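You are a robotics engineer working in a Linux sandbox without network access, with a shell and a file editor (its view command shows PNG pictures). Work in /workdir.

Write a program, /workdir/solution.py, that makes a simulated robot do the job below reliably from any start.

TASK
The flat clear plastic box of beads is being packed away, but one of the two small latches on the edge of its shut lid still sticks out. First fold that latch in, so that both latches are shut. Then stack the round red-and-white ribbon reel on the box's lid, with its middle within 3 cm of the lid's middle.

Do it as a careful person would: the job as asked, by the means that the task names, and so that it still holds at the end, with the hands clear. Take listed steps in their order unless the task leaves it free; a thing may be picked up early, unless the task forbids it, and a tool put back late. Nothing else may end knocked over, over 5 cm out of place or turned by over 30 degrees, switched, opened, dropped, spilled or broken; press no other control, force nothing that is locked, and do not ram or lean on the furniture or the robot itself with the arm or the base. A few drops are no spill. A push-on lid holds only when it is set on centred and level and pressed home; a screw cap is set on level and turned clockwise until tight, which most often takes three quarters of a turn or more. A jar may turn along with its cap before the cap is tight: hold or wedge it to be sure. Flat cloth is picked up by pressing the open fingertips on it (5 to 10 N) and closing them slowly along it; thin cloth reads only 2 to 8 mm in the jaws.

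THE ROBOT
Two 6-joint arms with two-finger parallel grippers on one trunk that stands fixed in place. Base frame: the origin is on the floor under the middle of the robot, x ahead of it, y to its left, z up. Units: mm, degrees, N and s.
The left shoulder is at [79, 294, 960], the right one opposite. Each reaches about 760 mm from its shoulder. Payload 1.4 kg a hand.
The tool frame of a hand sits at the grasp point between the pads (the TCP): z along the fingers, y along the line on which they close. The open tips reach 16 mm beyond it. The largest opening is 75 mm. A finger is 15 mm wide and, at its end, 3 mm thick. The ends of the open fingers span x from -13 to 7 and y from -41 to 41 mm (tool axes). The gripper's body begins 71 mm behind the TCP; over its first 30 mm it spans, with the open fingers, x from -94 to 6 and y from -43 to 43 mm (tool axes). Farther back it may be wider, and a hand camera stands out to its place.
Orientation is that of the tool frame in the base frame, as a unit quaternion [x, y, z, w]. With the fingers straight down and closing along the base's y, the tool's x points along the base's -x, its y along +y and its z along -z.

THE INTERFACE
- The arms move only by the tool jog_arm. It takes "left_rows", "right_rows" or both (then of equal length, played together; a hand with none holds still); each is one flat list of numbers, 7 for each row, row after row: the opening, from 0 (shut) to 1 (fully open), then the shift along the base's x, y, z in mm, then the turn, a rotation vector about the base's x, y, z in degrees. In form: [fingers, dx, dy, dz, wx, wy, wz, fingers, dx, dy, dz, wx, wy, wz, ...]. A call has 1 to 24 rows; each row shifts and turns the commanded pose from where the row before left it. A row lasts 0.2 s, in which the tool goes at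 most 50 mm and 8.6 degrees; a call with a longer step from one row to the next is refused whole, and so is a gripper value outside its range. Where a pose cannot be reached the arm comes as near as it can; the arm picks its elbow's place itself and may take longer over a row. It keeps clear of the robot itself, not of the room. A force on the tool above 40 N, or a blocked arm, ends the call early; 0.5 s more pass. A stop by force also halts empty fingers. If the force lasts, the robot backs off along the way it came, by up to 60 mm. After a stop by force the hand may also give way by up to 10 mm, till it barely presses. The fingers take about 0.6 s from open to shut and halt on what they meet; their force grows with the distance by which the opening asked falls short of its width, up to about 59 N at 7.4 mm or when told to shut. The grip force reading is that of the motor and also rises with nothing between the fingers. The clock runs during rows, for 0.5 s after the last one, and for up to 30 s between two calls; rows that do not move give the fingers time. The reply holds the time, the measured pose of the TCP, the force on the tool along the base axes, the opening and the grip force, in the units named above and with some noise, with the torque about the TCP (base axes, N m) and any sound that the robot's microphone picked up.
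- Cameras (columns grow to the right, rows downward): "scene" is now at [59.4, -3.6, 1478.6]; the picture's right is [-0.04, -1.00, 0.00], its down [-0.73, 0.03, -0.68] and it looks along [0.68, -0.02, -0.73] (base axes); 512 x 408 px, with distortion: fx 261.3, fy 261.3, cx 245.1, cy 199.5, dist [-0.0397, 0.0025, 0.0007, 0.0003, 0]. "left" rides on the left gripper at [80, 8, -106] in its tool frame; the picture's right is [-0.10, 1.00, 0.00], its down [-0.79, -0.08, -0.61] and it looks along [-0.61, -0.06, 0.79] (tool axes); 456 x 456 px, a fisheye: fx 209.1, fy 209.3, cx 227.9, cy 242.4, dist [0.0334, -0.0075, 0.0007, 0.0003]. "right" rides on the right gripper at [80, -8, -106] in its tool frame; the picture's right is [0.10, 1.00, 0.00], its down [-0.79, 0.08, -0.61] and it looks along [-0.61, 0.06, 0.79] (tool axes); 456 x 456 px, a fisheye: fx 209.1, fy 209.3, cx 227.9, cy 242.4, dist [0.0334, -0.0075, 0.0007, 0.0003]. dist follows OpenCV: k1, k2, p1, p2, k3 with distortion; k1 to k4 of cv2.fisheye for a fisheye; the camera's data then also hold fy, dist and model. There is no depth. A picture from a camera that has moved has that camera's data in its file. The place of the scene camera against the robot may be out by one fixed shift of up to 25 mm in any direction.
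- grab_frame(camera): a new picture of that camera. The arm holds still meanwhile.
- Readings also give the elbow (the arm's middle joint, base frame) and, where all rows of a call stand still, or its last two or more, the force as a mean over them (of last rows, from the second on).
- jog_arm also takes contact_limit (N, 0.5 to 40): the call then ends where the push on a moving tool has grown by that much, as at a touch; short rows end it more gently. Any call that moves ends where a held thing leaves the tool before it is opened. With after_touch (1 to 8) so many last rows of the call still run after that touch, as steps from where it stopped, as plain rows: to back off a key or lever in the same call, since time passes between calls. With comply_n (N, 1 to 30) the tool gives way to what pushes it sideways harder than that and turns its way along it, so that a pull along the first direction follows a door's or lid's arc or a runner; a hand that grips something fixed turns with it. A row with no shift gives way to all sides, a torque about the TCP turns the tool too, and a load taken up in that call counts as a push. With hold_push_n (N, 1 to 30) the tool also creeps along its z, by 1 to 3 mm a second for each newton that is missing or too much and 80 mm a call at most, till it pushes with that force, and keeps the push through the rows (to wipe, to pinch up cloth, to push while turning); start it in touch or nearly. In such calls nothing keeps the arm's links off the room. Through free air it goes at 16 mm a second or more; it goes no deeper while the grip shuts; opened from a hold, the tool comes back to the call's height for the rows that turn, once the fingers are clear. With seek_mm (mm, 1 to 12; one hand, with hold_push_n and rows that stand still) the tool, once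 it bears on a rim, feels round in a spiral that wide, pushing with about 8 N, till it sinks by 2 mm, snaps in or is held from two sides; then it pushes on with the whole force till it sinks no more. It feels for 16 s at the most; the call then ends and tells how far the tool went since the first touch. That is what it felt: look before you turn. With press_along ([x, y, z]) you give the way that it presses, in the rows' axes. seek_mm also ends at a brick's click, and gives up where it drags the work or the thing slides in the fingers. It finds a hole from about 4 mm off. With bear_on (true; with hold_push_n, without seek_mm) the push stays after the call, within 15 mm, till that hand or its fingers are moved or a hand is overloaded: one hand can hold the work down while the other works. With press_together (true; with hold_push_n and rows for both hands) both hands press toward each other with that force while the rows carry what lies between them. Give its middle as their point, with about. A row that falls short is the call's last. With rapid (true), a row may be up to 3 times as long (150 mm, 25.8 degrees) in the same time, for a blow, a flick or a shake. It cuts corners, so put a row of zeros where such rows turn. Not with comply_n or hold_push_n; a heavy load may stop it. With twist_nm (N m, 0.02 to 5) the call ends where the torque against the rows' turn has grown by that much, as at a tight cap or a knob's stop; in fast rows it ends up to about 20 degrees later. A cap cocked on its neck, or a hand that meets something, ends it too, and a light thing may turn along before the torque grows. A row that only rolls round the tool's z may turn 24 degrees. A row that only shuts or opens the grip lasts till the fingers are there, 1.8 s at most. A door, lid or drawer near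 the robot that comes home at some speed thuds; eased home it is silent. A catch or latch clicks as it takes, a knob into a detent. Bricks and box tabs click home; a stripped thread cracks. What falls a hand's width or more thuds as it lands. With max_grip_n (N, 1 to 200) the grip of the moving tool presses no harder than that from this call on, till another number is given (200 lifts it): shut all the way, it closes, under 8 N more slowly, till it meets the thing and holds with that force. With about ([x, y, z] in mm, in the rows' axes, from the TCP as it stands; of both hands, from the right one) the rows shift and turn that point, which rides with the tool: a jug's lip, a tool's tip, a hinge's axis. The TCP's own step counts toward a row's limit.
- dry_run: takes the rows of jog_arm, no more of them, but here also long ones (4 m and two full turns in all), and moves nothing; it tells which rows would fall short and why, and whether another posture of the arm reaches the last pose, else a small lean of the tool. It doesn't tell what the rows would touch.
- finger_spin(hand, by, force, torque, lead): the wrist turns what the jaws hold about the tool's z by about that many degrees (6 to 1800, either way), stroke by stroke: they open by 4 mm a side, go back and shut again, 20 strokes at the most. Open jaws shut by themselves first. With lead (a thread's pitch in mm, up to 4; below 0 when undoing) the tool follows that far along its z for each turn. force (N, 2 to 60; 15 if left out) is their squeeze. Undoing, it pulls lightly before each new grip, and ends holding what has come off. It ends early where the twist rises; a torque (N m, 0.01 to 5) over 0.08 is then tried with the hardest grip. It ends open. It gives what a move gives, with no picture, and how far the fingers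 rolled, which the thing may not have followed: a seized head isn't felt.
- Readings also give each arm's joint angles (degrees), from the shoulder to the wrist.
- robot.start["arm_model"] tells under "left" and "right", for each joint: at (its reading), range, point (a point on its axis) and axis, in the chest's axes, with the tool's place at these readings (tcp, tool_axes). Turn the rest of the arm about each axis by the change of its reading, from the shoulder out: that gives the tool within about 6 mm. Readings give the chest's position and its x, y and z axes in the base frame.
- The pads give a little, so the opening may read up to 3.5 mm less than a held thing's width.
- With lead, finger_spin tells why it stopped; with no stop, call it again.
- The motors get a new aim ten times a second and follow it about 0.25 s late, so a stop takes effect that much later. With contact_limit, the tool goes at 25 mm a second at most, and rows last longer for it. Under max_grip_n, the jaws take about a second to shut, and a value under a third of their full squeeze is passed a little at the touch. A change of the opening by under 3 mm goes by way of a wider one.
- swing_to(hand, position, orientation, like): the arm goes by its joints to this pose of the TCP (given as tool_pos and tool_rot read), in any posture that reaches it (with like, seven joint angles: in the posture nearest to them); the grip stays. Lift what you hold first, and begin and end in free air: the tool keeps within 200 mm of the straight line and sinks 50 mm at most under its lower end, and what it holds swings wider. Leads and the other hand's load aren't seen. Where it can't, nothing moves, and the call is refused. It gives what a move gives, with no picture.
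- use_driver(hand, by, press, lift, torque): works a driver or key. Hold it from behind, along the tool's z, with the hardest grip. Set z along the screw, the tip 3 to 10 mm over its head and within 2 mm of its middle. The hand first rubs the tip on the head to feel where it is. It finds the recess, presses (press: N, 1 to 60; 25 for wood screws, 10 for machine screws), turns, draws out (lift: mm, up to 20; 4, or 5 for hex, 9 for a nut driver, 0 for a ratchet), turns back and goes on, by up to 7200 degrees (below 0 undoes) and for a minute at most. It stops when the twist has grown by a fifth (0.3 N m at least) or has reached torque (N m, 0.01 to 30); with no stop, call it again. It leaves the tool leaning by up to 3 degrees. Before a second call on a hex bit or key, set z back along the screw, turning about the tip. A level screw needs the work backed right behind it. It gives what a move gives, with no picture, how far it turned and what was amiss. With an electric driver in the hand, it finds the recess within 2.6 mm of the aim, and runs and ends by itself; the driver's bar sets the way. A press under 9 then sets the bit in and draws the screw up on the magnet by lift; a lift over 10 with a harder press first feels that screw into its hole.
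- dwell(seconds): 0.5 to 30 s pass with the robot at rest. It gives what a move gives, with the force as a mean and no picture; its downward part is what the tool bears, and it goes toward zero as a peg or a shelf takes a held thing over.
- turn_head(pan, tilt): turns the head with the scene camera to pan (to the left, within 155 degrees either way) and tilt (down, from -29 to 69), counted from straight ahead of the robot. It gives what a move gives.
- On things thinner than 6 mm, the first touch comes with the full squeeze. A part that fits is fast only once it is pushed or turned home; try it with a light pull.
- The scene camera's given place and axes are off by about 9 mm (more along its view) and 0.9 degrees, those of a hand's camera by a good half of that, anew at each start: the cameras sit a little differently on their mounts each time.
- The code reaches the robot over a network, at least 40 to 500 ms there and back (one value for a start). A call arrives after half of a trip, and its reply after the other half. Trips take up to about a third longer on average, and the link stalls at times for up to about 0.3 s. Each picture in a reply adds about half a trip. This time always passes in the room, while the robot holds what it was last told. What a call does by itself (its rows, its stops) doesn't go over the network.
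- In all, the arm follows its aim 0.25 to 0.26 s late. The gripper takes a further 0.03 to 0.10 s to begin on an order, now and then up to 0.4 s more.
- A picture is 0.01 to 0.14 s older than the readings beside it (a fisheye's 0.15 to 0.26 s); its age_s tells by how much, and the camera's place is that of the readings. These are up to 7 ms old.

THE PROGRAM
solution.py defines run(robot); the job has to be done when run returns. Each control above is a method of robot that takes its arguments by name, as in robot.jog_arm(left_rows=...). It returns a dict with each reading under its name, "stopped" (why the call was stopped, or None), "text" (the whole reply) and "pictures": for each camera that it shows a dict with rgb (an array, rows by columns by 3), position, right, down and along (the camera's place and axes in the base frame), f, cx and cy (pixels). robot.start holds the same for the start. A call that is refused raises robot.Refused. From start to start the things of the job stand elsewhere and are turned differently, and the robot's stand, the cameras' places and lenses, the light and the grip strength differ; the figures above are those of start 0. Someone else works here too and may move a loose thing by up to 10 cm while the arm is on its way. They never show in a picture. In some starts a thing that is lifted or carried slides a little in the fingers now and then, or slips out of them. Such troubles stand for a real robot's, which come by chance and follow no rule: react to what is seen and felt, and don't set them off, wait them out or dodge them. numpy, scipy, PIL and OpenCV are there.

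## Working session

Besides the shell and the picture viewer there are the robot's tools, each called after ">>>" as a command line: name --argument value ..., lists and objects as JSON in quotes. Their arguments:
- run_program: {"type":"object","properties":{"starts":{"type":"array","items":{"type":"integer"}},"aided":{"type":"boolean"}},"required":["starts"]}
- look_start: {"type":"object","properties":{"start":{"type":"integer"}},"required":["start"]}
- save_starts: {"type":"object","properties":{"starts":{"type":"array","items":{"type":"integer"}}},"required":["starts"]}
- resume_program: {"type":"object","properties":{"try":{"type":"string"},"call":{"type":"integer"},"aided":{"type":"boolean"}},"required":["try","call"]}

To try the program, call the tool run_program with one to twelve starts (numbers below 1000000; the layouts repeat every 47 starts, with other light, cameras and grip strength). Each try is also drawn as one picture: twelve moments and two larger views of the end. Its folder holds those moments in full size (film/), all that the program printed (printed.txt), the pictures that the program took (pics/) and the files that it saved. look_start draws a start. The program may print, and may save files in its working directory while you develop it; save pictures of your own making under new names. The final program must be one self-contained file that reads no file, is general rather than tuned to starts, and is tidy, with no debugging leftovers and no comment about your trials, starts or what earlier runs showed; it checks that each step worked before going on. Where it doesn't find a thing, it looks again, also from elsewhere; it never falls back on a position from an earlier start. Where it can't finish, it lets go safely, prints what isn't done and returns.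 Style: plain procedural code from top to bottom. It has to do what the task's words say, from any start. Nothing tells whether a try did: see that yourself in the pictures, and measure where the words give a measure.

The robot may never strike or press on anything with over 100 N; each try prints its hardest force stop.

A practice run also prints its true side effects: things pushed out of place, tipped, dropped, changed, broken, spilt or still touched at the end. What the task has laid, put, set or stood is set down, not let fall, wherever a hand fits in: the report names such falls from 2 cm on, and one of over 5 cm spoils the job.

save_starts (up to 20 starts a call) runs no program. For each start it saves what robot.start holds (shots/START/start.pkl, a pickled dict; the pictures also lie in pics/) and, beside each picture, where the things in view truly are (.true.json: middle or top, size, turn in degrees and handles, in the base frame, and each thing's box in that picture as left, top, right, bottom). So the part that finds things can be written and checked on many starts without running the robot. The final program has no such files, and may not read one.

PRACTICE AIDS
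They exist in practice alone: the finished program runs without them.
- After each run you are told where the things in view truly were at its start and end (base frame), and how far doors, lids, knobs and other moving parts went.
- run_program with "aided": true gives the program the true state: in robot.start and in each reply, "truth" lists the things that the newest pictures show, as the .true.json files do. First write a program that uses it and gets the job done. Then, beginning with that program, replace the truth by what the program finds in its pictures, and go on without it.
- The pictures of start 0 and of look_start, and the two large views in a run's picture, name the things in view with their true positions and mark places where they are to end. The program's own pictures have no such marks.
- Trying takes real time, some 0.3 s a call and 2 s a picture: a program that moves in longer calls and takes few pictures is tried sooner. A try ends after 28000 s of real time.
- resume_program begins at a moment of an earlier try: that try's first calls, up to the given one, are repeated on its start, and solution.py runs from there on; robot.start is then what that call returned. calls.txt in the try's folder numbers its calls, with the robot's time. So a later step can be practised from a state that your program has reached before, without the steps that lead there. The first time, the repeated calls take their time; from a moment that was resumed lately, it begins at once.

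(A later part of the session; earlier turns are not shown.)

```bash
cd /workdir && cat dev/build.sh && ls runs | tail -5 && dev/lg.sh runs/029_* | sed 's/S([^)]*) /S /g' | cut -c1-600 | head -60
```

```text
#!/bin/sh
cd /workdir
if [ "$1" = final ]; then cat src/p1_head.py src/p2_motion.py src/p3_vision.py src/p4_plan.py src/p5_task.py | grep -v '# DEV$' > solution.py
else cat src/p1_head.py src/p2_motion.py src/p3_vision.py src/p4_plan.py src/p5_task.py dev/wrap.py > solution.py; fi
python3 -m py_compile solution.py && wc -l solution.py
028_start181
028_start182
029_start153
029_start159
029_start182
029_start153 lens0.64 lens0.68 S ST c2r INJ10 c2/31 grip71.1 b.44,1.00 down-4 S ST cinfl DRAG(45,-78) land(4,2) S ST cinfl DRAG(21,-21) land(0,-1) S ST c13r r(.67,.20) INJ25 c11/30 grip70.5 b.48,0.99 down-3 S ST cinfl DRAG(16,-58) r(.45,.04) land(4,-0) S ST cinfl DRAG(21,-21) land(2,1) S ST c13r INJ41 c10/33 grip71.1 b.46,1.00 down-10 S ST cinfl DRAG(15,-26) land(3,1) S ST c10r c9/31 grip70.7 down-3 S ON(3,-2) 
029_start159 lens0.75 lens0.78 S ST c8r INJ10 c9/45 grip70.7 b.55,0.86 down-3 S ST cinfl DRAG(-0,-90) r(.41,.01) NOREEL S ST c8r INJ25 c9/45 grip70.9 NOBOX down-3 S ST c19r r(.43,.03) INJ41 c19/53 grip70.8 NOBOX down-9 S ST c13r c16/48 grip70.5 down-2 S ON(1,-3) 
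029_start182 lens0.63 lens0.59 S ST c1l INJ10 c0/24 grip70.9 down1 S ST cinfl DRAG(-0,-150) land(-0,-1) S ST c10r INJ25 c8/39 r(.76,.21) grip70.5 NOBOX down-9 S ST c23r r(.47,.03) INJ41 c10/47 grip71.4 NOBOX down-7 S ST c10r r(.52,.03) c7/47 grip72.0 b.50,0.98 down10 S ON(-4,-8) 
```

```bash
cd /workdir && dev/build.sh final && wc solution.py && sed -n 1,420p solution.py
```

```text
1033 solution.py
 1033  6665 50853 solution.py
"""Fold in the bead box's open latch, then stack the ribbon reel on the middle of its lid.

Lengths are in mm and angles in degrees. A pose is a position and a 3 x 3 matrix whose columns are
its axes in the base frame.
"""
import cv2
import numpy as np
from scipy import ndimage
from scipy.optimize import least_squares
from scipy.spatial.transform import Rotation

UP = np.array([0.0, 0.0, 1.0])
TABLE_Z = 750.0
MAP_HALF, MAP_PITCH = 500, 5
HEAD_VIEWS = [(0, 52), (0, 40), (25, 48), (-25, 48)]

# The hand, in its tool frame.
TIP_CORNERS = np.array([[x, y, 16.0] for x in (-4, 7) for y in (-2.5, 2.5)])
FINGER_EDGES = np.array([[0, 0.36, -1], [0, -0.36, -1], [-0.96, 0.3, -1], [-0.96, -0.3, -1]])
BODY_CORNERS = np.array([[x, y, -71.0] for x in (-94, 6) for y in (-43, 43)])
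FINGER_OUTLINE = np.array([[6.7, 21.2, -47], [6.6, 6.9, -12.3], [6.7, 2, 13.5], [6, 0.7, 15.1], [-2.1, -0.2, 15.5],
                           [-14.6, -0.2, 3.3], [-43, 1.6, -28.7]])
PAD = np.array([-1.0, 0.0, 5.0])
LENS = np.array([80.0, 0.0, -106.0])
CAMERA_BODY, CAMERA_RADIUS = np.array([86.0, 0.0, -116.0]), 19.0

# The arm.
DEAD_BAND = np.array([0.2, 0.75, 0.3, 0.3, 0.25, 0.22])
# How far the hand gives way, for each N and each squared mm of its distance from the base.
SOFTNESS = 1.37e-5
# How far from its base an arm can fold a latch or push a wall, by the angle that the wall faces away from it.
FOLD_REACH = [60, 90, 120, 150, 180], [712, 692, 635, 520, 440]
PUSH_REACH = [90, 120, 165], [712, 688, 630]
PICK_REACH, PUT_REACH = 640.0, 715.0

# The box. Its frame lies in the middle of its lid, with x along it and y toward the latches.
BOX_HALF, BOX_HEIGHT = np.array([93.0, 64.5]), 23.0
LATCHES = -50.5, 50.5
# A latch that stands out by more than this is open.
LATCH_SHUT = 9.2
# The lever at which a push turns the box as readily as it shifts it.
TURNING_DRAG = 90.0
CELL = np.array([30.25, 30.55])
# Brightness, redness and yellowness of its compartments against the table.
BEAD_TONES = 0.01 * np.dstack([
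    [[-18, -19, -19, -19, -17, -13], [-23, -21, -15, -17, -22, -11],
     [-20, -15, -18, -18, -23, -10], [-7, -26, -20, -21, -23, -11]],
    [[5, -3, 1, 2, 0, 5], [-1, -3, -8, 4, 5, -1], [-1, -4, -2, 5, 9, -2], [1, -1, -5, 8, 6, -1]],
    [[-8, -19, -25, -21, -18, -9], [-18, -19, -31, -23, -14, -8],
     [-20, -19, -27, -14, -11, -16], [-15, -19, -30, -16, -16, -18]]])

# The reel. Its frame lies in the middle of its top.
REEL_RADIUS, REEL_HEIGHT = 36.0, 16.0
RING_RADII, RIBBON_RADIUS = (26.6, 31.6), 30.6
# How far above the lid it is carried.
CLEARANCE = 20.0
# Tones of its white top, of the red ring on that, and of its ribbon.
REEL_TONES = np.array([[0.25, 0, -0.1], [-0.8, 0.8, 0.7], [-1.1, 0.8, 0.65]])


# ---------------------------------------------------------------- geometry

def unit(v):
    return v / np.linalg.norm(v, axis=-1, keepdims=True)


def flat(v):
    return v * [1.0, 1.0, 0.0]


def turn(vector):
    return Rotation.from_rotvec(vector, degrees=True).as_matrix()


def heading(v):
    return np.degrees(np.arctan2(v[..., 1], v[..., 0]))


def angle_between(axes, other):
    return np.degrees(np.arccos((((axes * other).sum((-2, -1)) - 1) / 2).clip(-1, 1)))


# ---------------------------------------------------------------- arms

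def make_arm(robot, side):
    """The arm's measures, taken from its model, and the state that its moves keep up to date."""
    model = robot.start["arm_model"][side]
    foot, shoulder, _, elbow, wrist, swivel, _ = np.array(model["point"], float)
    tool_axes, tcp = np.array(model["tool_axes"], float), np.array(model["tcp"], float)
    neck = (swivel - wrist) @ tool_axes[2]
    arm = {
        "robot": robot, "side": side, "reading": robot.start,
        "base": np.array(robot.start["chest position"]) + [foot[0], foot[1], shoulder[2]],
        "hip": np.linalg.norm(flat(shoulder - foot)),
        "upper": np.linalg.norm(elbow - shoulder), "fore": np.linalg.norm(wrist - elbow), "neck": neck,
        "hand": tool_axes @ (tcp - wrist) * [1, 0, 1] - [0, 0, neck],
        "grip": 1.0, "lead": np.zeros(6), "trim": np.zeros(3), "clicks": 0,
        "lens_shift": np.zeros(3), "clarity": -1, "picture": None, "blind": [],
    }
    arm["aim"] = tool_pose(arm)
    return arm


def tool_pose(arm):
    reading, side = arm["reading"], arm["side"]
    return np.array(reading[side + "_tool_pos"], float), Rotation.from_quat(reading[side + "_tool_rot"]).as_matrix()


def joints(arm, position, axes):
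    """Joint angles (swing, shoulder, elbow, wrist, lean, roll) of tool poses, and the reach to spare."""
    swivel = position - axes @ arm["hand"] - arm["base"]
    out = unit(flat(swivel))
    x, z = axes[..., 0], axes[..., 2]
    pitch = np.arctan2((z * out).sum(-1), -z[..., 2])
    lean = np.arcsin((z * np.cross(UP, out)).sum(-1))
    unrolled = -np.cos(pitch)[..., None] * out - np.sin(pitch)[..., None] * UP
    roll = np.arctan2((np.cross(unrolled, x) * z).sum(-1), (unrolled * x).sum(-1))
    ahead = (swivel * out).sum(-1) - arm["hip"] - arm["neck"] * np.sin(pitch)
    above = swivel[..., 2] + arm["neck"] * np.cos(pitch)
    upper, fore = arm["upper"], arm["fore"]
    spare = upper + fore - np.hypot(ahead, above)
    span = np.clip(np.hypot(ahead, above), 50, upper + fore - 5)
    shoulder = np.arctan2(above, ahead) + np.arccos((span ** 2 + upper ** 2 - fore ** 2) / (2 * span * upper))
    elbow = -np.arccos((span ** 2 - upper ** 2 - fore ** 2) / (2 * upper * fore))
    angles = [np.radians(heading(out)), shoulder, elbow, pitch - shoulder - elbow, lean, roll]
    return np.degrees(np.stack(angles, -1)), spare


def hand_axes(swing, pitch, lean, roll):
    angles = np.stack(np.broadcast_arrays(swing, 180 - pitch, -lean), -1)
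    return Rotation.from_euler("ZYX", angles, degrees=True).as_matrix() @ turn(np.multiply.outer(roll, UP))


def pose_of(arm, angles):
    swing, shoulder, elbow, wrist, lean, roll = angles
    pitch = shoulder + elbow + wrist
    slopes = np.radians([0, shoulder, shoulder + elbow, pitch - 90])
    links = np.array([arm["hip"], arm["upper"], arm["fore"], arm["neck"]])
    axes = hand_axes(swing, pitch, lean, roll)
    swivel = turn(swing * UP) @ [links @ np.cos(slopes), 0, links @ np.sin(slopes)]
    return arm["base"] + swivel + axes @ arm["hand"], axes


def strain(arm, position, axes):
    """A cost that grows toward the limits of the arm and is infinite beyond them."""
    angles, spare = joints(arm, position, axes)
    fits = (spare > 9) & (spare < 300) & (abs(angles[..., 3] - 76) < 82) & (abs(angles[..., 5]) < 112)
    return np.where(fits, 0.4 * np.maximum(36 - spare, 0) + 0.03 * abs(angles[..., 5]), np.inf)


def blindness(arm, axes):
    """A cost for orientations like those from which the hand's camera has looked in vain."""
    return sum(0.5 * (25 - angle_between(axes, blind)).clip(0) for blind in arm["blind"])


def postures(arm, target, coarse=1, near=None):
    """Many orientations of the hand at a target, and their costs for tilting and for turning far from a given one."""
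    grid = np.mgrid[-20:61:5 * coarse, -50:51:5 * coarse, -105:106:7.5 * coarse].reshape(3, -1)
    axes = hand_axes(heading(target - arm["base"]), *grid)
    cost = np.degrees(np.arccos(-axes[:, 2, 2].clip(-1, 1))) + blindness(arm, axes)
    if near is not None:
        cost += (angle_between(axes, near) - 25).clip(0)
    return axes, cost


def jog(arm, poses, **options):
    """Command these poses, one to a row. Returns False if the robot cut the move short."""
    rows = []
    for position, axes in poses:
        spin = Rotation.from_matrix(axes @ arm["aim"][1].T).as_rotvec(degrees=True)
        shift = position - arm["aim"][0]
        parts = int(max(np.linalg.norm(shift) / 48, np.linalg.norm(spin) / 8.4)) + 1
        rows += [[arm["grip"], *(shift / parts), *(spin / parts)]] * parts
        arm["aim"] = position, axes
    for first in range(0, len(rows), 24):
        numbers = np.ravel(rows[first:first + 24]).tolist()
        reply = arm["reading"] = arm["robot"].jog_arm(**{arm["side"] + "_rows": numbers}, **options)
        arm["clicks"] += "click" in str(reply.get("heard"))
        if reply["stopped"] or "out of reach" in reply["text"]:
            arm["aim"] = tool_pose(arm)
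            return False
    return True


def move(arm, places, axes=None, step=30.0):
    """Take the tool through one or more places, leading each joint by its dead band and slowing near full stretch."""
    position, present = tool_pose(arm)
    axes = present if axes is None else axes
    angles = joints(arm, position, present)[0]
    poses, shares = [], np.linspace(0, 1, 50)
    for place in np.atleast_2d(places):
        change = joints(arm, place, axes)[0] - angles
        arm["lead"] = np.where(abs(change) > 0.06, DEAD_BAND * np.sign(change), arm["lead"])
        stretching = 12 * abs(change[2] / (angles[2] + shares[1:] * change[2]))
        pace = stretching.clip(max(np.linalg.norm(place - position) / step, abs(change).max() / 7, 0.1))
        rows = np.r_[0, pace.cumsum()] / len(pace)
        for share in np.interp(np.linspace(0, rows[-1], int(rows[-1]) + 2)[1:], rows, shares):
            on_way, turned = pose_of(arm, angles + share * change)
            on_way[2] = position[2] + share * (place[2] - position[2])
            poses.append(pose_of(arm, joints(arm, on_way + arm["trim"], turned)[0] + arm["lead"]))
        position, angles = place, angles + change
    return jog(arm, poses)


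def move_exactly(arm, place, axes, step=30.0, within=1.5):
    """A move through free air that is trimmed until the tool reads where it should be."""
    for _ in range(4):
        if not move(arm, place, axes, step):
            return False
        miss = place - tool_pose(arm)[0]
        if np.linalg.norm(miss) < within:
            return True
        arm["trim"] = np.clip(arm["trim"] + 0.6 * miss.clip(-5, 5), -12, 12)
    return np.linalg.norm(miss) < within + 3


def travel(arm, place, axes):
    """Go to a pose by way of a height at which the hand clears the things on the table."""
    position = tool_pose(arm)[0]
    if position[2] < TABLE_Z + 90:
        move(arm, flat(position) + (TABLE_Z + 100) * UP)
    move(arm, [flat(place) + max(place[2], TABLE_Z + 100) * UP, place], axes)


def set_grip(arm, opening, **options):
    arm["grip"] = opening
    jog(arm, [arm["aim"]] * 3, **options)
    return arm["reading"][arm["side"] + "_opening"]


def park(arm):
    """Bring the hand to its side of the robot, out of the head camera's view of the table."""
    place = flat(arm["base"]) + [240, 110 * np.sign(arm["base"][1]), TABLE_Z + 210]
    if np.linalg.norm(tool_pose(arm)[0] - place) > 30:
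        travel(arm, place, hand_axes(heading(place - arm["base"]), 10, 0, 0))


def reach_out(arms, arm, grip, place, axes):
    """Send one hand over the table, once the other one is out of its way."""
    for other in arms:
        if other is not arm:
            park(other)
    arm["grip"] = grip
    travel(arm, place, axes)


# ---------------------------------------------------------------- pictures

def project(picture, points):
    x, y, z = np.moveaxis((points - picture["position"]) @ picture["axes"], -1, 0)
    off_axis, k = np.hypot(x, y) + 1e-9, picture["dist"]
    if picture["model"] == "fisheye":
        r, terms = np.arctan2(off_axis, z), [k[3], k[2], k[1], k[0], 1]
    else:
        r, terms = np.minimum(off_axis / np.maximum(z, 1), 2), [k[4], k[1], k[0], 1]
    scale = r * np.polyval(terms, r * r) / off_axis
    return np.stack([picture["f"] * x * scale + picture["cx"], picture["fy"] * y * scale + picture["cy"]], -1)


def sample(picture, points):
    """The colours seen at an array of points; NaN where the camera does not see them."""
    pixels = project(picture, points).astype(np.float32).reshape(len(points), -1, 2)
    colours = cv2.remap(picture["rgb"], pixels, None, cv2.INTER_LINEAR, borderValue=(np.nan,) * 3)
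    return colours.reshape(points.shape)


def lattice(origin, axes, xs, ys):
    return origin + np.multiply.outer(ys, axes[:, 1])[:, None] + np.multiply.outer(xs, axes[:, 0])


def tones(rgb):
    """Brightness, redness and yellowness as logarithms, so that light and colour cast only shift them."""
    red, green, blue = np.moveaxis(np.log((rgb + 12) / 180), -1, 0)
    return np.stack([green, red - 1.5 * green + 0.5 * blue, red - blue], -1).astype(np.float32)


def take_picture(robot, camera):
    picture = dict(robot.grab_frame(camera=camera)["pictures"][camera])
    picture["rgb"] = np.array(picture["rgb"], np.float32)
    picture["axes"] = np.array([picture["right"], picture["down"], picture["along"]], float).T
    return picture


def hide(picture, points):
    """Mark the part of a picture that a body with these corners covers as unseen."""
    hull = cv2.convexHull(project(picture, points).round().astype(np.int32))
    covered = cv2.fillConvexPoly(np.zeros(picture["rgb"].shape[:2], np.uint8), hull, 1)
    picture["rgb"][cv2.dilate(covered, np.ones((5, 5))) > 0] = np.nan


def hand_picture(arm):
    """A picture from a hand's camera, placed by the fingers that it shows, and with the hand hidden."""
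    picture = take_picture(arm["robot"], arm["side"])
    position, axes = tool_pose(arm)
    opening = arm["reading"][arm["side"] + "_opening"]
    stops = np.interp(np.arange(32), [0, 6, 12, 21, 25, 31], [0, 1, 2, 4, 5, 6])
    finger = np.stack([np.interp(stops, range(7), column) for column in FINGER_OUTLINE.T], -1) + [0, opening / 2, 0]
    fingers = position + np.stack([finger, finger[::-1] * [1, -1, 1]]) @ axes.T
    if opening > 74 and arm["grip"] == 1:
        brightness = np.sqrt(picture["rgb"].mean(-1))
        inward = unit(np.gradient(project(picture, fingers), axis=1)).reshape(-1, 2)[:, ::-1] * [1, -1]
        shift = np.zeros(3)
        for step, count, gap in (2, 10, 2.5), (0.7, 4, 1.5), (0.2, 4, 1.2):
            shifts = shift + step * (np.indices([2 * count + 1] * 3).reshape(3, -1).T - count)
            pixels = project(picture, fingers.reshape(-1, 3) - shifts[:, None] @ axes.T)
            outer, inner = (cv2.remap(brightness, (pixels + side * inward).astype(np.float32), None, cv2.INTER_LINEAR)
                            for side in (-gap, gap))
            contrast = np.tanh((outer - inner) / 5)
            best = contrast.mean(1).argmax()
            shift, clarity = shifts[best], np.percentile(contrast[best], 15)
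        if clarity > arm["clarity"]:
            arm["lens_shift"], arm["clarity"] = shift, clarity
    picture["position"] = picture["position"] + axes @ arm["lens_shift"]
    rows, columns = np.indices(picture["rgb"].shape[:2])
    picture["rgb"][np.hypot(columns - picture["cx"], rows - picture["cy"]) > 1.14 * picture["f"]] = np.nan
    picture["rgb"][int(project(picture, fingers[0, 0])[1]):] = np.nan
    for finger in fingers:
        hide(picture, finger)
    return picture


def plane_view(picture, pose, half, pitch):
    """The tones on a square of the plane of a pose, as if seen from straight above."""
    count = 2 * int(half / pitch) + 1
    line = pitch * (np.arange(3 * count) - (3 * count - 1) / 2) / 3
    return tones(cv2.resize(sample(picture, lattice(*pose, line, line)), (count, count), interpolation=cv2.INTER_AREA))


def likeness(view, pattern):
    """The correlation of a pattern with each place in a view, leaving out what is unknown in either."""
    def slide(a, b):
        return cv2.matchTemplate(a, b, cv2.TM_CCORR)

    seen, known = (np.isfinite(layers[..., 0]).astype(np.float32) for layers in (view, pattern))
    count = slide(seen, known).clip(1)
    score = 0
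    for got, wanted in zip(*(cv2.split(np.nan_to_num(layers).astype(np.float32)) for layers in (view, pattern))):
        got_sum, wanted_sum, noise = slide(got, known), slide(seen, wanted), 0.05 * wanted.var() * known.sum()
        got_spread = (slide(got * got, known) - got_sum ** 2 / count).clip(0) + noise
        wanted_spread = (slide(seen, wanted * wanted) - wanted_sum ** 2 / count).clip(0) + noise
        score += (slide(got, wanted) - got_sum * wanted_sum / count) / np.sqrt(got_spread * wanted_spread)
    return score / 3 * np.minimum(3 * count / known.sum(), 1)


def search(picture, looks, half, pitch, guess, reach, turns=(0,)):
    """The score and pose at which a thing that looks so fits best, in the plane of a guessed pose."""
    origin, axes = guess
    line = pitch * np.arange(-(half // pitch), half // pitch + 1)
    view = plane_view(picture, guess, half + reach, pitch)
    found = []
    for angle in turns:
        turned = axes @ turn(angle * UP)
        pattern = looks((picture["position"] - origin) @ turned, lattice(0, turn(-angle * UP), line, line))
        score = likeness(view, pattern)
        ys, xs = pitch * (np.indices(score.shape).reshape(2, -1) - len(score) // 2)
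        best = np.where(np.hypot(xs, ys) <= reach, score.ravel(), -1).argmax()
        found.append((score.flat[best], (origin + axes @ [xs[best], ys[best], 0], turned)))
    return max(found, key=lambda one: one[0])


def snap(picture, pose, marks, normals, offsets, weights, level):
    """The pose that shifts marks on a thing by the offsets measured along their normals, and what is left over."""
    sights = pose[0] + (marks + offsets[:, None] * normals) @ pose[1].T - picture["position"]
    pixels = [project(picture, pose[0] + (marks + step) @ pose[1].T) for step in (0, normals, np.cross(UP, normals))]
    across, along = pixels[1] - pixels[0], unit(pixels[2] - pixels[0])
    pixels_per_mm = abs(across[:, 0] * along[:, 1] - across[:, 1] * along[:, 0])

    def changed(change):
        return pose[0] + change[:3], pose[1] @ turn(change[3:])

    def misfit(change):
        position, axes = changed(change)
        eye, ways = (picture["position"] - position) @ axes, sights @ axes
        hits = eye + ways * ((marks[:, 2] - eye[2]) / ways[:, 2])[:, None]
        return pixels_per_mm * ((hits - marks) * normals).sum(-1)

    def cost(change):
        return np.r_[weights * misfit(change), 8 * (changed(change)[1][:, 2] - level), 0.01 * change]

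    change = least_squares(cost, np.zeros(6), loss="soft_l1", f_scale=0.5).x
    return changed(change), abs(misfit(change))


def box_looks(eye, points):
    """The tones that an eye sees at a lattice of points on the lid's plane, in the box's frame."""
    layers = (points + np.multiply.outer([6, 11, 16], points - eye) / max(eye[2], 1))[..., :2]
    column, row = np.moveaxis((layers[0] / CELL + [3, 2]).clip(0, [5, 3]).astype(int), -1, 0)
    outside = (abs(layers) - CELL * [3, 2]).max(-1, keepdims=True).min(0)
    pattern = BEAD_TONES[row, column] * (([0, 0, 5] - outside) / 4 + 0.5).clip(0, 1)
    return np.where(outside < 16, cv2.GaussianBlur(pattern, (0, 0), 0.8), np.nan)


def fit_box(picture, pose):
    """Refine the box's pose by the pale walls between its compartments; also the share of them that was seen."""
    marks = np.array([[x, y + 0.5, 0] for x in range(-2, 3) for y in range(-2, 2)]
                     + [[x + 0.5, y, 0] for x in range(-3, 3) for y in range(-1, 2)]) * [*CELL, 0] - [0, 0, 4]
    normals = np.repeat(np.eye(3)[:2], [20, 18], axis=0)
    for reach, length in (9, 25), (4, 15), (2.5, 12):
        steps = np.arange(-reach - 3, reach + 3.1, 0.25)
        strips = (marks[:, None, None] + steps[:, None, None] * normals[:, None, None]
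                  + np.arange(-length, length + 1)[:, None] * np.cross(UP, normals)[:, None, None])
        blue = np.sort(np.log(sample(picture, pose[0] + strips @ pose[1].T)[..., 2] + 12))
        profiles = ndimage.gaussian_filter1d(blue[..., :3 * length // 2].mean(2), 2, axis=1)
        ridges = np.nan_to_num(profiles[:, 12:-12] - (profiles[:, :-24] + profiles[:, 24:]) / 2)
        weights = (ridges.max(1) / 0.06).clip(0, 1)
        pose, misfit = snap(picture, pose, marks, normals, steps[12 + ridges.argmax(1)], weights, UP)
    in_view = np.isfinite(profiles).all(1)
    return pose, ((misfit < 1) * weights)[in_view].sum() / max(in_view.sum(), 9)


def find_box(picture, guess, reach):
    """The box's exact pose in a hand's picture, within some mm of a guess, or None."""
    ribbon = ndimage.binary_dilation(tones(picture["rgb"])[..., 1] > 0.5, iterations=3)
    picture = dict(picture, rgb=np.where(ribbon[..., None], np.nan, picture["rgb"]))
    planes = [(guess[0] + rise * UP, guess[1]) for rise in np.linspace(-reach, reach, 9) / 2]
    starts = [search(picture, box_looks, 132, 4, plane, reach, [-4, 0, 4])[1] for plane in planes]
    best, found = 0, None
    for start in [guess, *starts]:
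        pose, share = fit_box(picture, start)
        score, _ = search(picture, box_looks, 132, 4, pose, 0)
```

```bash
cd /workdir && sed -n 420,760p solution.py
```

```text
        score, _ = search(picture, box_looks, 132, 4, pose, 0)
        twist = angle_between(pose[1], guess[1])
        if share > 0.8 and score > 0.37 and twist < 14 and share + 2 * score > best:
            best, found = share + 2 * score, pose
    return found


def reel_parts(eye, points):
    """How much of the reel's top, its red ring and its ribbon an eye sees toward a lattice of points in its frame."""
    def within(radius, places):
        gap = radius - np.linalg.norm(places, axis=-1)
        return (gap / (np.hypot(*np.gradient(gap)).clip(0.1, 8)) + 0.5).clip(0, 1)

    ways = points - eye
    drift = flat(ways) / (-ways[..., 2:]).clip(0.1)
    hits = flat(eye) + eye[2] * drift
    depth = (-(hits * drift).sum(-1) / (drift ** 2).sum(-1).clip(1e-6)).clip(1, REEL_HEIGHT - 1)
    top = within(REEL_RADIUS, hits)
    ring = within(RING_RADII[1], hits) - within(RING_RADII[0], hits)
    past_flange = (1 - top) * (1 - within(REEL_RADIUS, hits + drift))
    ribbon = within(RIBBON_RADIUS, hits + depth[..., None] * drift) * past_flange
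    return np.dstack([top, ring, ribbon])


def reel_looks(eye, points):
    return cv2.GaussianBlur(reel_parts(eye, points) @ REEL_TONES, (0, 0), 1.3)


def facing_pose(picture, place, normal, level):
    """The pose at a place whose z is this normal and whose x lies level, across the line of sight."""
    side = unit(np.cross(level, place - picture["position"]))
    return place, np.column_stack([side, np.cross(normal, side), normal])


def fit_reel(picture, place, level):
    """Refine the reel's pose by its red parts; also the share of the redness that is left unexplained."""
    def parts_at(change):
        position, axes = place + change[:3], upright @ turn([*change[3:], 0])
        return reel_parts((eye - position) @ axes, (points - position) @ axes)

    def misfit(change, blur):
        parts = np.where(seen[..., None], np.dstack([parts_at(change), seen, redness]), 0)
        parts = cv2.GaussianBlur(parts, (0, 0), blur)[seen]
        rest = parts[:, :4] @ np.linalg.lstsq(parts[:, :4], parts[:, 4], rcond=None)[0] - parts[:, 4]
        return np.r_[rest / (parts[:, 4].std() + 1) / len(rest) ** 0.5, 0.007 * change[:3], 0.003 * change[3:]]

    eye, line, change = picture["position"], np.arange(-45, 46), np.zeros(5)
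    upright = facing_pose(picture, place, level, level)[1]
    points = lattice(*facing_pose(picture, place, unit(eye - place), level), line, line)
    red, green, blue = np.moveaxis(sample(picture, points), -1, 0)
    redness = (red - 1.1 * np.maximum(1.5 * green - 0.5 * blue, blue)).clip(0)
    seen = np.isfinite(redness) & ndimage.binary_dilation(parts_at(change).any(-1), iterations=6)
    if seen.sum() < 500 or redness[seen].std() < 8:
        return None, 1
    for blur in 3, 1.3:
        fit = least_squares(misfit, change, args=(blur,), max_nfev=15, ftol=1e-4)
        change = fit.x
    return (place + change[:3], upright @ turn([*change[3:], 0])), 2 * fit.cost


def find_reel(picture, guess, reach):
    """The reel's pose in a hand's picture, within some mm of a guess, or None."""
    def looks(eye, points):
        return reel_looks(eye @ to_reel, points @ to_reel)

    place, level, nearer = guess[0], guess[1][:, 2], unit(picture["position"] - guess[0])
    screen = facing_pose(picture, place, nearer, level)[1]
    to_reel = screen.T @ facing_pose(picture, place, level, level)[1]
    found, least = None, 0.32
    for distance in np.linspace(-0.8, 0.8, 5) * reach:
        score, (start, _) = search(picture, looks, 44, 2, (place + distance * nearer, screen), reach)
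        pose, rest = fit_reel(picture, start, level) if score > 0.3 else (None, 1)
        if rest < least:
            found, least = pose, rest
    return found


def sticking_out(picture, box, along):
    """How many mm the pale tab of a latch stands out from the lid's edge; NaN if it is hidden."""
    def paleness(x):
        points = lattice(box[0] - 3 * box[1][:, 2], box[1], x + np.arange(-4, 5), BOX_HALF[1] + lengths)
        return np.log(sample(picture, points) + 12).mean(1) @ [-1, 0, 1.5]

    lengths = np.arange(1.5, 14.1, 0.5)
    contrast = paleness(along) - np.fmax(paleness(along - 16), paleness(along + 16))
    if np.isnan(contrast[lengths < 11.5]).any():
        return np.nan
    root = ndimage.uniform_filter1d(contrast[:11], 5).max()
    return lengths[np.nancumsum(contrast - 0.55 * root).argmax()]


def free_table(picture, box, reel):
    """A map round the box of the distance to any other thing or edge, and where the table's front edge is."""
    middle = flat(box[0]) + TABLE_Z * UP
    view = plane_view(picture, (middle, np.eye(3)), MAP_HALF, MAP_PITCH)
    view = cv2.GaussianBlur(np.nan_to_num(view, nan=-3), (0, 0), 0.8)
    even = (cv2.morphologyEx(view, cv2.MORPH_GRADIENT, np.ones((3, 3))) < [0.13, 0.05, 0.06]).all(-1)
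    line = np.arange(-MAP_HALF, MAP_HALF + 1, MAP_PITCH)
    from_box = (abs(lattice(0, box[1].T, line, line)[..., :2]) - BOX_HALF).max(-1)
    parts, _ = ndimage.label(ndimage.binary_opening(even, iterations=2))
    table = parts == np.bincount(parts[(parts > 0) & (from_box < 100)], minlength=1).argmax()
    front = middle[0] + line[(table.mean(0) > 0.2).argmax()]
    from_reel = np.linalg.norm(flat(lattice(middle - reel[0], np.eye(3), line, line)), axis=-1) - REEL_RADIUS
    free = ndimage.median_filter(table, 5) | (from_box < 25) | (from_reel < 45) | (middle[0] + line < front + 15)
    return MAP_PITCH * (ndimage.distance_transform_edt(free) - ndimage.distance_transform_edt(~free)), front


# ---------------------------------------------------------------- plans

def plan_view(arms, box):
    """The arm and pose from which a hand camera looks squarely down on the box and its latches."""
    plans = []
    for arm in arms:
        axes, cost = postures(arm, box[0], 2)
        eyes = 18 * box[1][:, 1] - axes @ [-16, 0, 230]
        places = box[0] + eyes - axes @ LENS
        beyond_latches = (eyes @ box[1][:, 1] - BOX_HALF[1]).clip(0)
        cost += 0.5 * beyond_latches + strain(arm, places, axes) + 2 * (box[0][2] + 50 - places[:, 2]).clip(0)
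        plans.append((cost.min(), arm, places[cost.argmin()], axes[cost.argmin()]))
    return min(plans, key=lambda plan: plan[0])


def leading_tip(axes, outward):
    """The part of the shut fingertips, from the TCP, that meets a face with this outward normal first."""
    corners = np.einsum("...ij,kj->...ki", axes, TIP_CORNERS)
    weights = np.exp(-(corners - corners.mean(-2, keepdims=True)) @ outward)[..., None]
    return (weights * corners).sum(-2) / weights.sum(-2)


def overhang(axes, wall_axes):
    """By how many degrees the shut fingers lean over a wall."""
    edges = np.einsum("...ij,kj->...ki", wall_axes.T @ axes, FINGER_EDGES)
    return np.degrees(np.arctan2(-edges[..., 1], edges[..., 2])).max(-1)


def headroom(axes):
    """How far the hand's body and its camera are above the fingertips."""
    body = np.minimum((axes[..., 2, :] @ BODY_CORNERS.T).min(-1), axes[..., 2, :] @ CAMERA_BODY - CAMERA_RADIUS)
    return body - (axes[..., 2, :] @ TIP_CORNERS.T).mean(-1)


def wall_pose(box, spot, facing):
    """The frame at a spot on the lid's edge, with y pointing outward; both are complex numbers in the box's frame."""
    return box[0] + box[1] @ [spot.real, spot.imag, 0], box[1] @ turn((np.angle(facing, deg=True) - 90) * UP)


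def plan_stroke(arms, wall, path, most_overhang, near=None):
    """The cost, arm and orientation with which the shut fingertips can follow a path in a wall's frame."""
    plans = []
    for arm in arms:
        axes, cost = postures(arm, wall[0], near=near)
        lean = overhang(axes, wall[1])
        cost += 2 * (lean + 4).clip(0) + (-lean - 15).clip(0)
        cost[(lean > most_overhang) | (headroom(wall[1].T @ axes) < 22)] = np.inf
        tips = leading_tip(axes, wall[1][:, 1])
        cost += np.max([strain(arm, wall[0] + wall[1] @ point - tips, axes) for point in path], 0)
        plans.append((cost.min(), arm, axes[cost.argmin()]))
    return min(plans, key=lambda plan: plan[0])


def plan_press(arms, middle, spots, shift, near=None):
    """The cost, arm, orientation and TCP offset with which the shut fingertips can drag a top at one of some spots."""
    plans = []
    for arm in arms:
        axes, awkwardness = postures(arm, middle, near=near)
        awkwardness += 0.5 * (50 - headroom(axes)).clip(0) + 150 * (abs(axes[:, 2, 1]) - 0.45).clip(0)
        awkwardness[middle[2] + headroom(axes) < TABLE_Z + BOX_HEIGHT + 12] = np.inf
        for spot in spots:
            offsets = spot - leading_tip(axes, UP)
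            cost = awkwardness + 0.6 * np.linalg.norm(spot)
            cost += np.maximum(strain(arm, middle + offsets, axes), strain(arm, middle + shift + offsets, axes))
            plans.append((cost.min(), arm, axes[cost.argmin()], offsets[cost.argmin()]))
    return min(plans, key=lambda plan: plan[0])


def stacking_arms(work):
    """The arms that reach the middle of the lid, or else those that come nearest to it."""
    spans = [np.linalg.norm(flat(work["box"][0] - arm["base"])) for arm in work["arms"]]
    return [arm for arm, span in zip(work["arms"], spans) if span < max(PUT_REACH, min(spans) + 20)]


def levelled(pose):
    """The slight turn from upright to the upright of a thing that lies flat, as a hand sees it."""
    return turn(np.degrees(np.cross(UP, pose[1][:, 2])).clip(-6, 6))


def plan_carry(arms, reel, box, margin=0):
    """The cost and arm to stack the reel, the hand's orientation at both ends, and how far it sets it down short."""
    plans = []
    for arm in arms:
        tilt, swerve, more_tilt, short = np.mgrid[10:48:2.5, -60:61:10, 0:11:5, 0:49:4].reshape(4, -1)
        to_reel, to_box = (unit(flat(thing[0] - arm["base"])) for thing in (reel, box))
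        picking = levelled(reel) @ hand_axes(heading(to_reel) + swerve, tilt, 0, 0)
        putting = levelled(box) @ hand_axes(heading(to_box), tilt + more_tilt, 0, 0)
        pick, put = reel[0] - picking @ PAD, box[0] + REEL_HEIGHT * UP - np.outer(short, to_box) - putting @ PAD
        cost = 0.3 * abs(tilt - 22) + 0.1 * abs(swerve) + 0.6 * more_tilt + 1.5 * short + blindness(arm, picking)
        cost += strain(arm, pick + margin * to_reel, picking) + strain(arm, put + margin / 3 * to_box, putting)
        camera = (pick + picking @ CAMERA_BODY - box[0]) @ box[1]
        over_box = (abs(camera[:, :2]) < BOX_HALF + CAMERA_RADIUS + 25).all(1)
        cost[over_box & (tilt > 35)] = np.inf
        for aside, back in (-44, -5), (44, -5), (-44, 35), (44, 35), (0, 60):
            passed = reel[0] + aside * picking[..., 1] - back * np.cross(picking[..., 1], UP)
            gap = (abs((passed - box[0]) @ box[1])[:, :2] - BOX_HALF).max(1)
            cost += np.where(gap > 5 + margin / 3, (25 - gap).clip(0), np.inf)
        best = cost.argmin()
        plans.append((cost[best], arm, picking[best], putting[best], short[best] * to_box))
    return min(plans, key=lambda plan: plan[0])


def planar(pose):
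    """A pose on the table as two complex numbers: its place, and the direction of its x axis."""
    return complex(*pose[0][:2]), np.exp(1j * np.radians(heading(pose[1][:, 0])))


def room_at(work, places):
    """The distances from complex places on the table to the reel, to the box, and to the nearest other thing."""
    middle, direction = planar(work["box"])
    cells, near = (places - middle + MAP_HALF * (1 + 1j)) / MAP_PITCH, (places - middle) / direction
    return (abs(places - planar(work["reel"])[0]) - REEL_RADIUS,
            np.hypot((abs(near.real) - BOX_HALF[0]).clip(0), (abs(near.imag) - BOX_HALF[1]).clip(0)),
            ndimage.map_coordinates(work["room"], [cells.imag, cells.real], order=1, mode="nearest"))


def spare_reach(arms, places, facings, limits):
    """The reach that the better arm has to spare at walls with these complex places and outward normals."""
    ways = np.array([complex(*arm["base"][:2]) - places for arm in arms])
    return (np.interp(abs(np.angle(facings / ways, deg=True)), *limits) - abs(ways)).max(0)


def possible_pushes():
    """Rows of spot, facing and length of a push on a wall or a drag on the lid, and the box's shift and turn."""
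    (length, width), pushes = BOX_HALF, []
    walls = [(side * complex(x, width), side * 1j) for side in (-1, 1) for x in (-76, -26, 0, 26, 76)]
    walls += [(side * complex(length, y), side) for side in (-1, 1) for y in (-48, -24, 0, 24, 48)]
    drags = [(-40 * facing, facing) for facing in np.exp(2j * np.pi * np.arange(16) / 16)]
    for spot, facing in walls + drags:
        direction = 1
        for gone in range(5, 81, 5):
            lever = spot * direction
            direction *= np.exp(-5j * (facing * lever.conjugate()).imag / (TURNING_DRAG ** 2 + abs(lever) ** 2))
            if gone in (20, 35, 55, 80):
                pushes.append([spot, facing, gone, spot - gone * facing - spot * direction, direction])
    return np.array(pushes)


def plan_pushes(work, badness):
    """First pushes (spot, facing, length) of the short series that most lessen the badness of the box's pose."""
    def crowding(places):
        to_reel, _, to_others = room_at(work, places)
        return np.maximum(20 - to_reel, 5 - to_others).clip(0)

    pushes = possible_pushes()
    spot, facing, length, shift, spin = pushes.T
    on_lid = abs(spot) < BOX_HALF[1]
    rim = np.r_[np.unique(spot[~on_lid]), BOX_HALF @ [[1, 1, -1, -1], [1j, -1j, 1j, -1j]]]
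    place, direction = (np.array([[value]]) for value in planar(work["box"]))
    nearest = min(work["front"] + 60, place.real.item())
    to_beat, outcome = badness(place, direction).item(), np.full(len(pushes), np.inf)
    effort, first = 0, np.arange(len(pushes))
    for _ in range(5):
        touch, outward = place + direction * spot, direction * facing
        place, direction = place + direction * shift, direction * spin
        spare = np.minimum(*(spare_reach(work["arms"], at, np.where(on_lid, -outward, outward), PUSH_REACH)
                             for at in (touch, touch - length * outward)))
        effort = effort + 8 + 15 * on_lid + 0.05 * abs(length) + 0.2 * (25 - spare).clip(0)
        effort += 2 * crowding(touch + 22 * outward)
        effort += crowding(place[..., None] + direction[..., None] * rim).max(-1) + 0.05 * badness(place, direction)
        effort[(spare < 0) | (place.real < nearest)] = np.inf
        total, first = effort + badness(place, direction), np.broadcast_to(first, effort.shape)
        np.minimum.at(outcome, first, total)
        kept = np.argsort(total, axis=None)[:250, None]
        place, direction, effort, first = (values.ravel()[kept] for values in (place, direction, effort, first))
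    return [(spot[k], facing[k], length[k].real) for k in np.argsort(outcome)[:20] if outcome[k] < to_beat]


def plan_slide(work, margin):
    """The first of two straight slides over free table that best bring the reel to where one hand can stack it."""
    def effort(start, leg):
        track = start + np.linspace(0.2, 1, 5) * leg
        _, to_box, to_others = room_at(work, track)
        crowding = (REEL_RADIUS - np.min([to_box - 25, to_others, track.real - work["front"] - 15], 0)).clip(0)
        return abs(leg) * (1 + 0.3 * crowding.mean(-1, keepdims=True)) + 5 * crowding[..., -1:]

    bases, stackers = ([complex(*arm["base"][:2]) for arm in arms] for arms in (work["arms"], stacking_arms(work)))
    legs = np.outer(np.arange(30, 151, 30), np.exp(2j * np.pi * np.arange(24) / 24)).ravel()
    reel, first, second = planar(work["reel"])[0], legs[:, None, None], np.r_[0, 2 * legs][:, None]
    pressing = (np.maximum(abs(reel - np.array(bases)), abs(reel + first - bases)) - PUT_REACH).clip(0)
    picking = (abs(reel + first + second - stackers) - PICK_REACH + margin).clip(0)
    cost = effort(reel, first) + 1.3 * effort(reel + first, second) + 10 * picking
    best = legs[(cost.min((1, 2)) + 30 * pressing.min((1, 2))).argmin()]
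    return np.array([best.real, best.imag, 0])


# ---------------------------------------------------------------- looking

def hide_reel(picture, pose, margin):
    circle = (REEL_RADIUS + margin) * turn(np.outer(np.arange(0, 360, 15), UP))[:, 0]
    hide(picture, pose[0] + np.r_[circle + margin * UP, circle - (REEL_HEIGHT + margin) * UP] @ pose[1].T)


def survey(work):
    """Find the box and the reel with the head camera, the hands out of the way. Returns whether that worked."""
    for arm in work["arms"]:
        park(arm)
    for view in HEAD_VIEWS:
        if view != work["head"]:
            work["robot"].turn_head(pan=view[0], tilt=view[1])
            work["head"] = view
        picture = take_picture(work["robot"], "scene")
        eye = picture["position"] = picture["position"] + work["head_shift"]
        reel, box = ((np.array([400, 0, TABLE_Z + height]), np.eye(3)) for height in (REEL_HEIGHT, BOX_HEIGHT))
        reel_score, reel = search(picture, reel_looks, 48, 3, reel, 520)
        hide_reel(picture, reel, 1)
        box_score, box = search(picture, box_looks, 132, 6, box, 500, range(0, 360, 10))
        _, box = search(picture, box_looks, 132, 3, box, 12, np.arange(-6, 7, 1.5))
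        if reel_score > 0.45 and box_score > 0.45:
            raised = eye + (reel[0] - eye) * (1 + BOX_HEIGHT / (reel[0] - eye)[2])
            work["stacked"] = (abs((raised - box[0]) @ box[1])[:2] < BOX_HALF).all()
            if work["touched"]:
                (old_place, old_direction), (place, direction) = planar(work["box"]), planar(box)
                work["shifted"] += place - old_place
                work["turned"] *= direction / old_direction
            work["room"], work["front"] = free_table(picture, box, reel)
            work.update(box=box, reel=(raised, reel[1]) if work["stacked"] else reel, touched=False)
            return True
    return False


def look(arm, find, guess, reach):
    """Find a thing with a hand's camera. Where that fails, later plans will look from elsewhere."""
    arm["picture"] = hand_picture(arm)
    pose = find(arm["picture"], guess, reach)
    if pose is None:
        arm["blind"].append(tool_pose(arm)[1])
    return pose


def view_box(work, arms):
    """Look at the box from close above. Returns the arm that did it, and the box's pose or None."""
    cost, arm, place, axes = plan_view(arms, work["box"])
    if np.isinf(cost):
```

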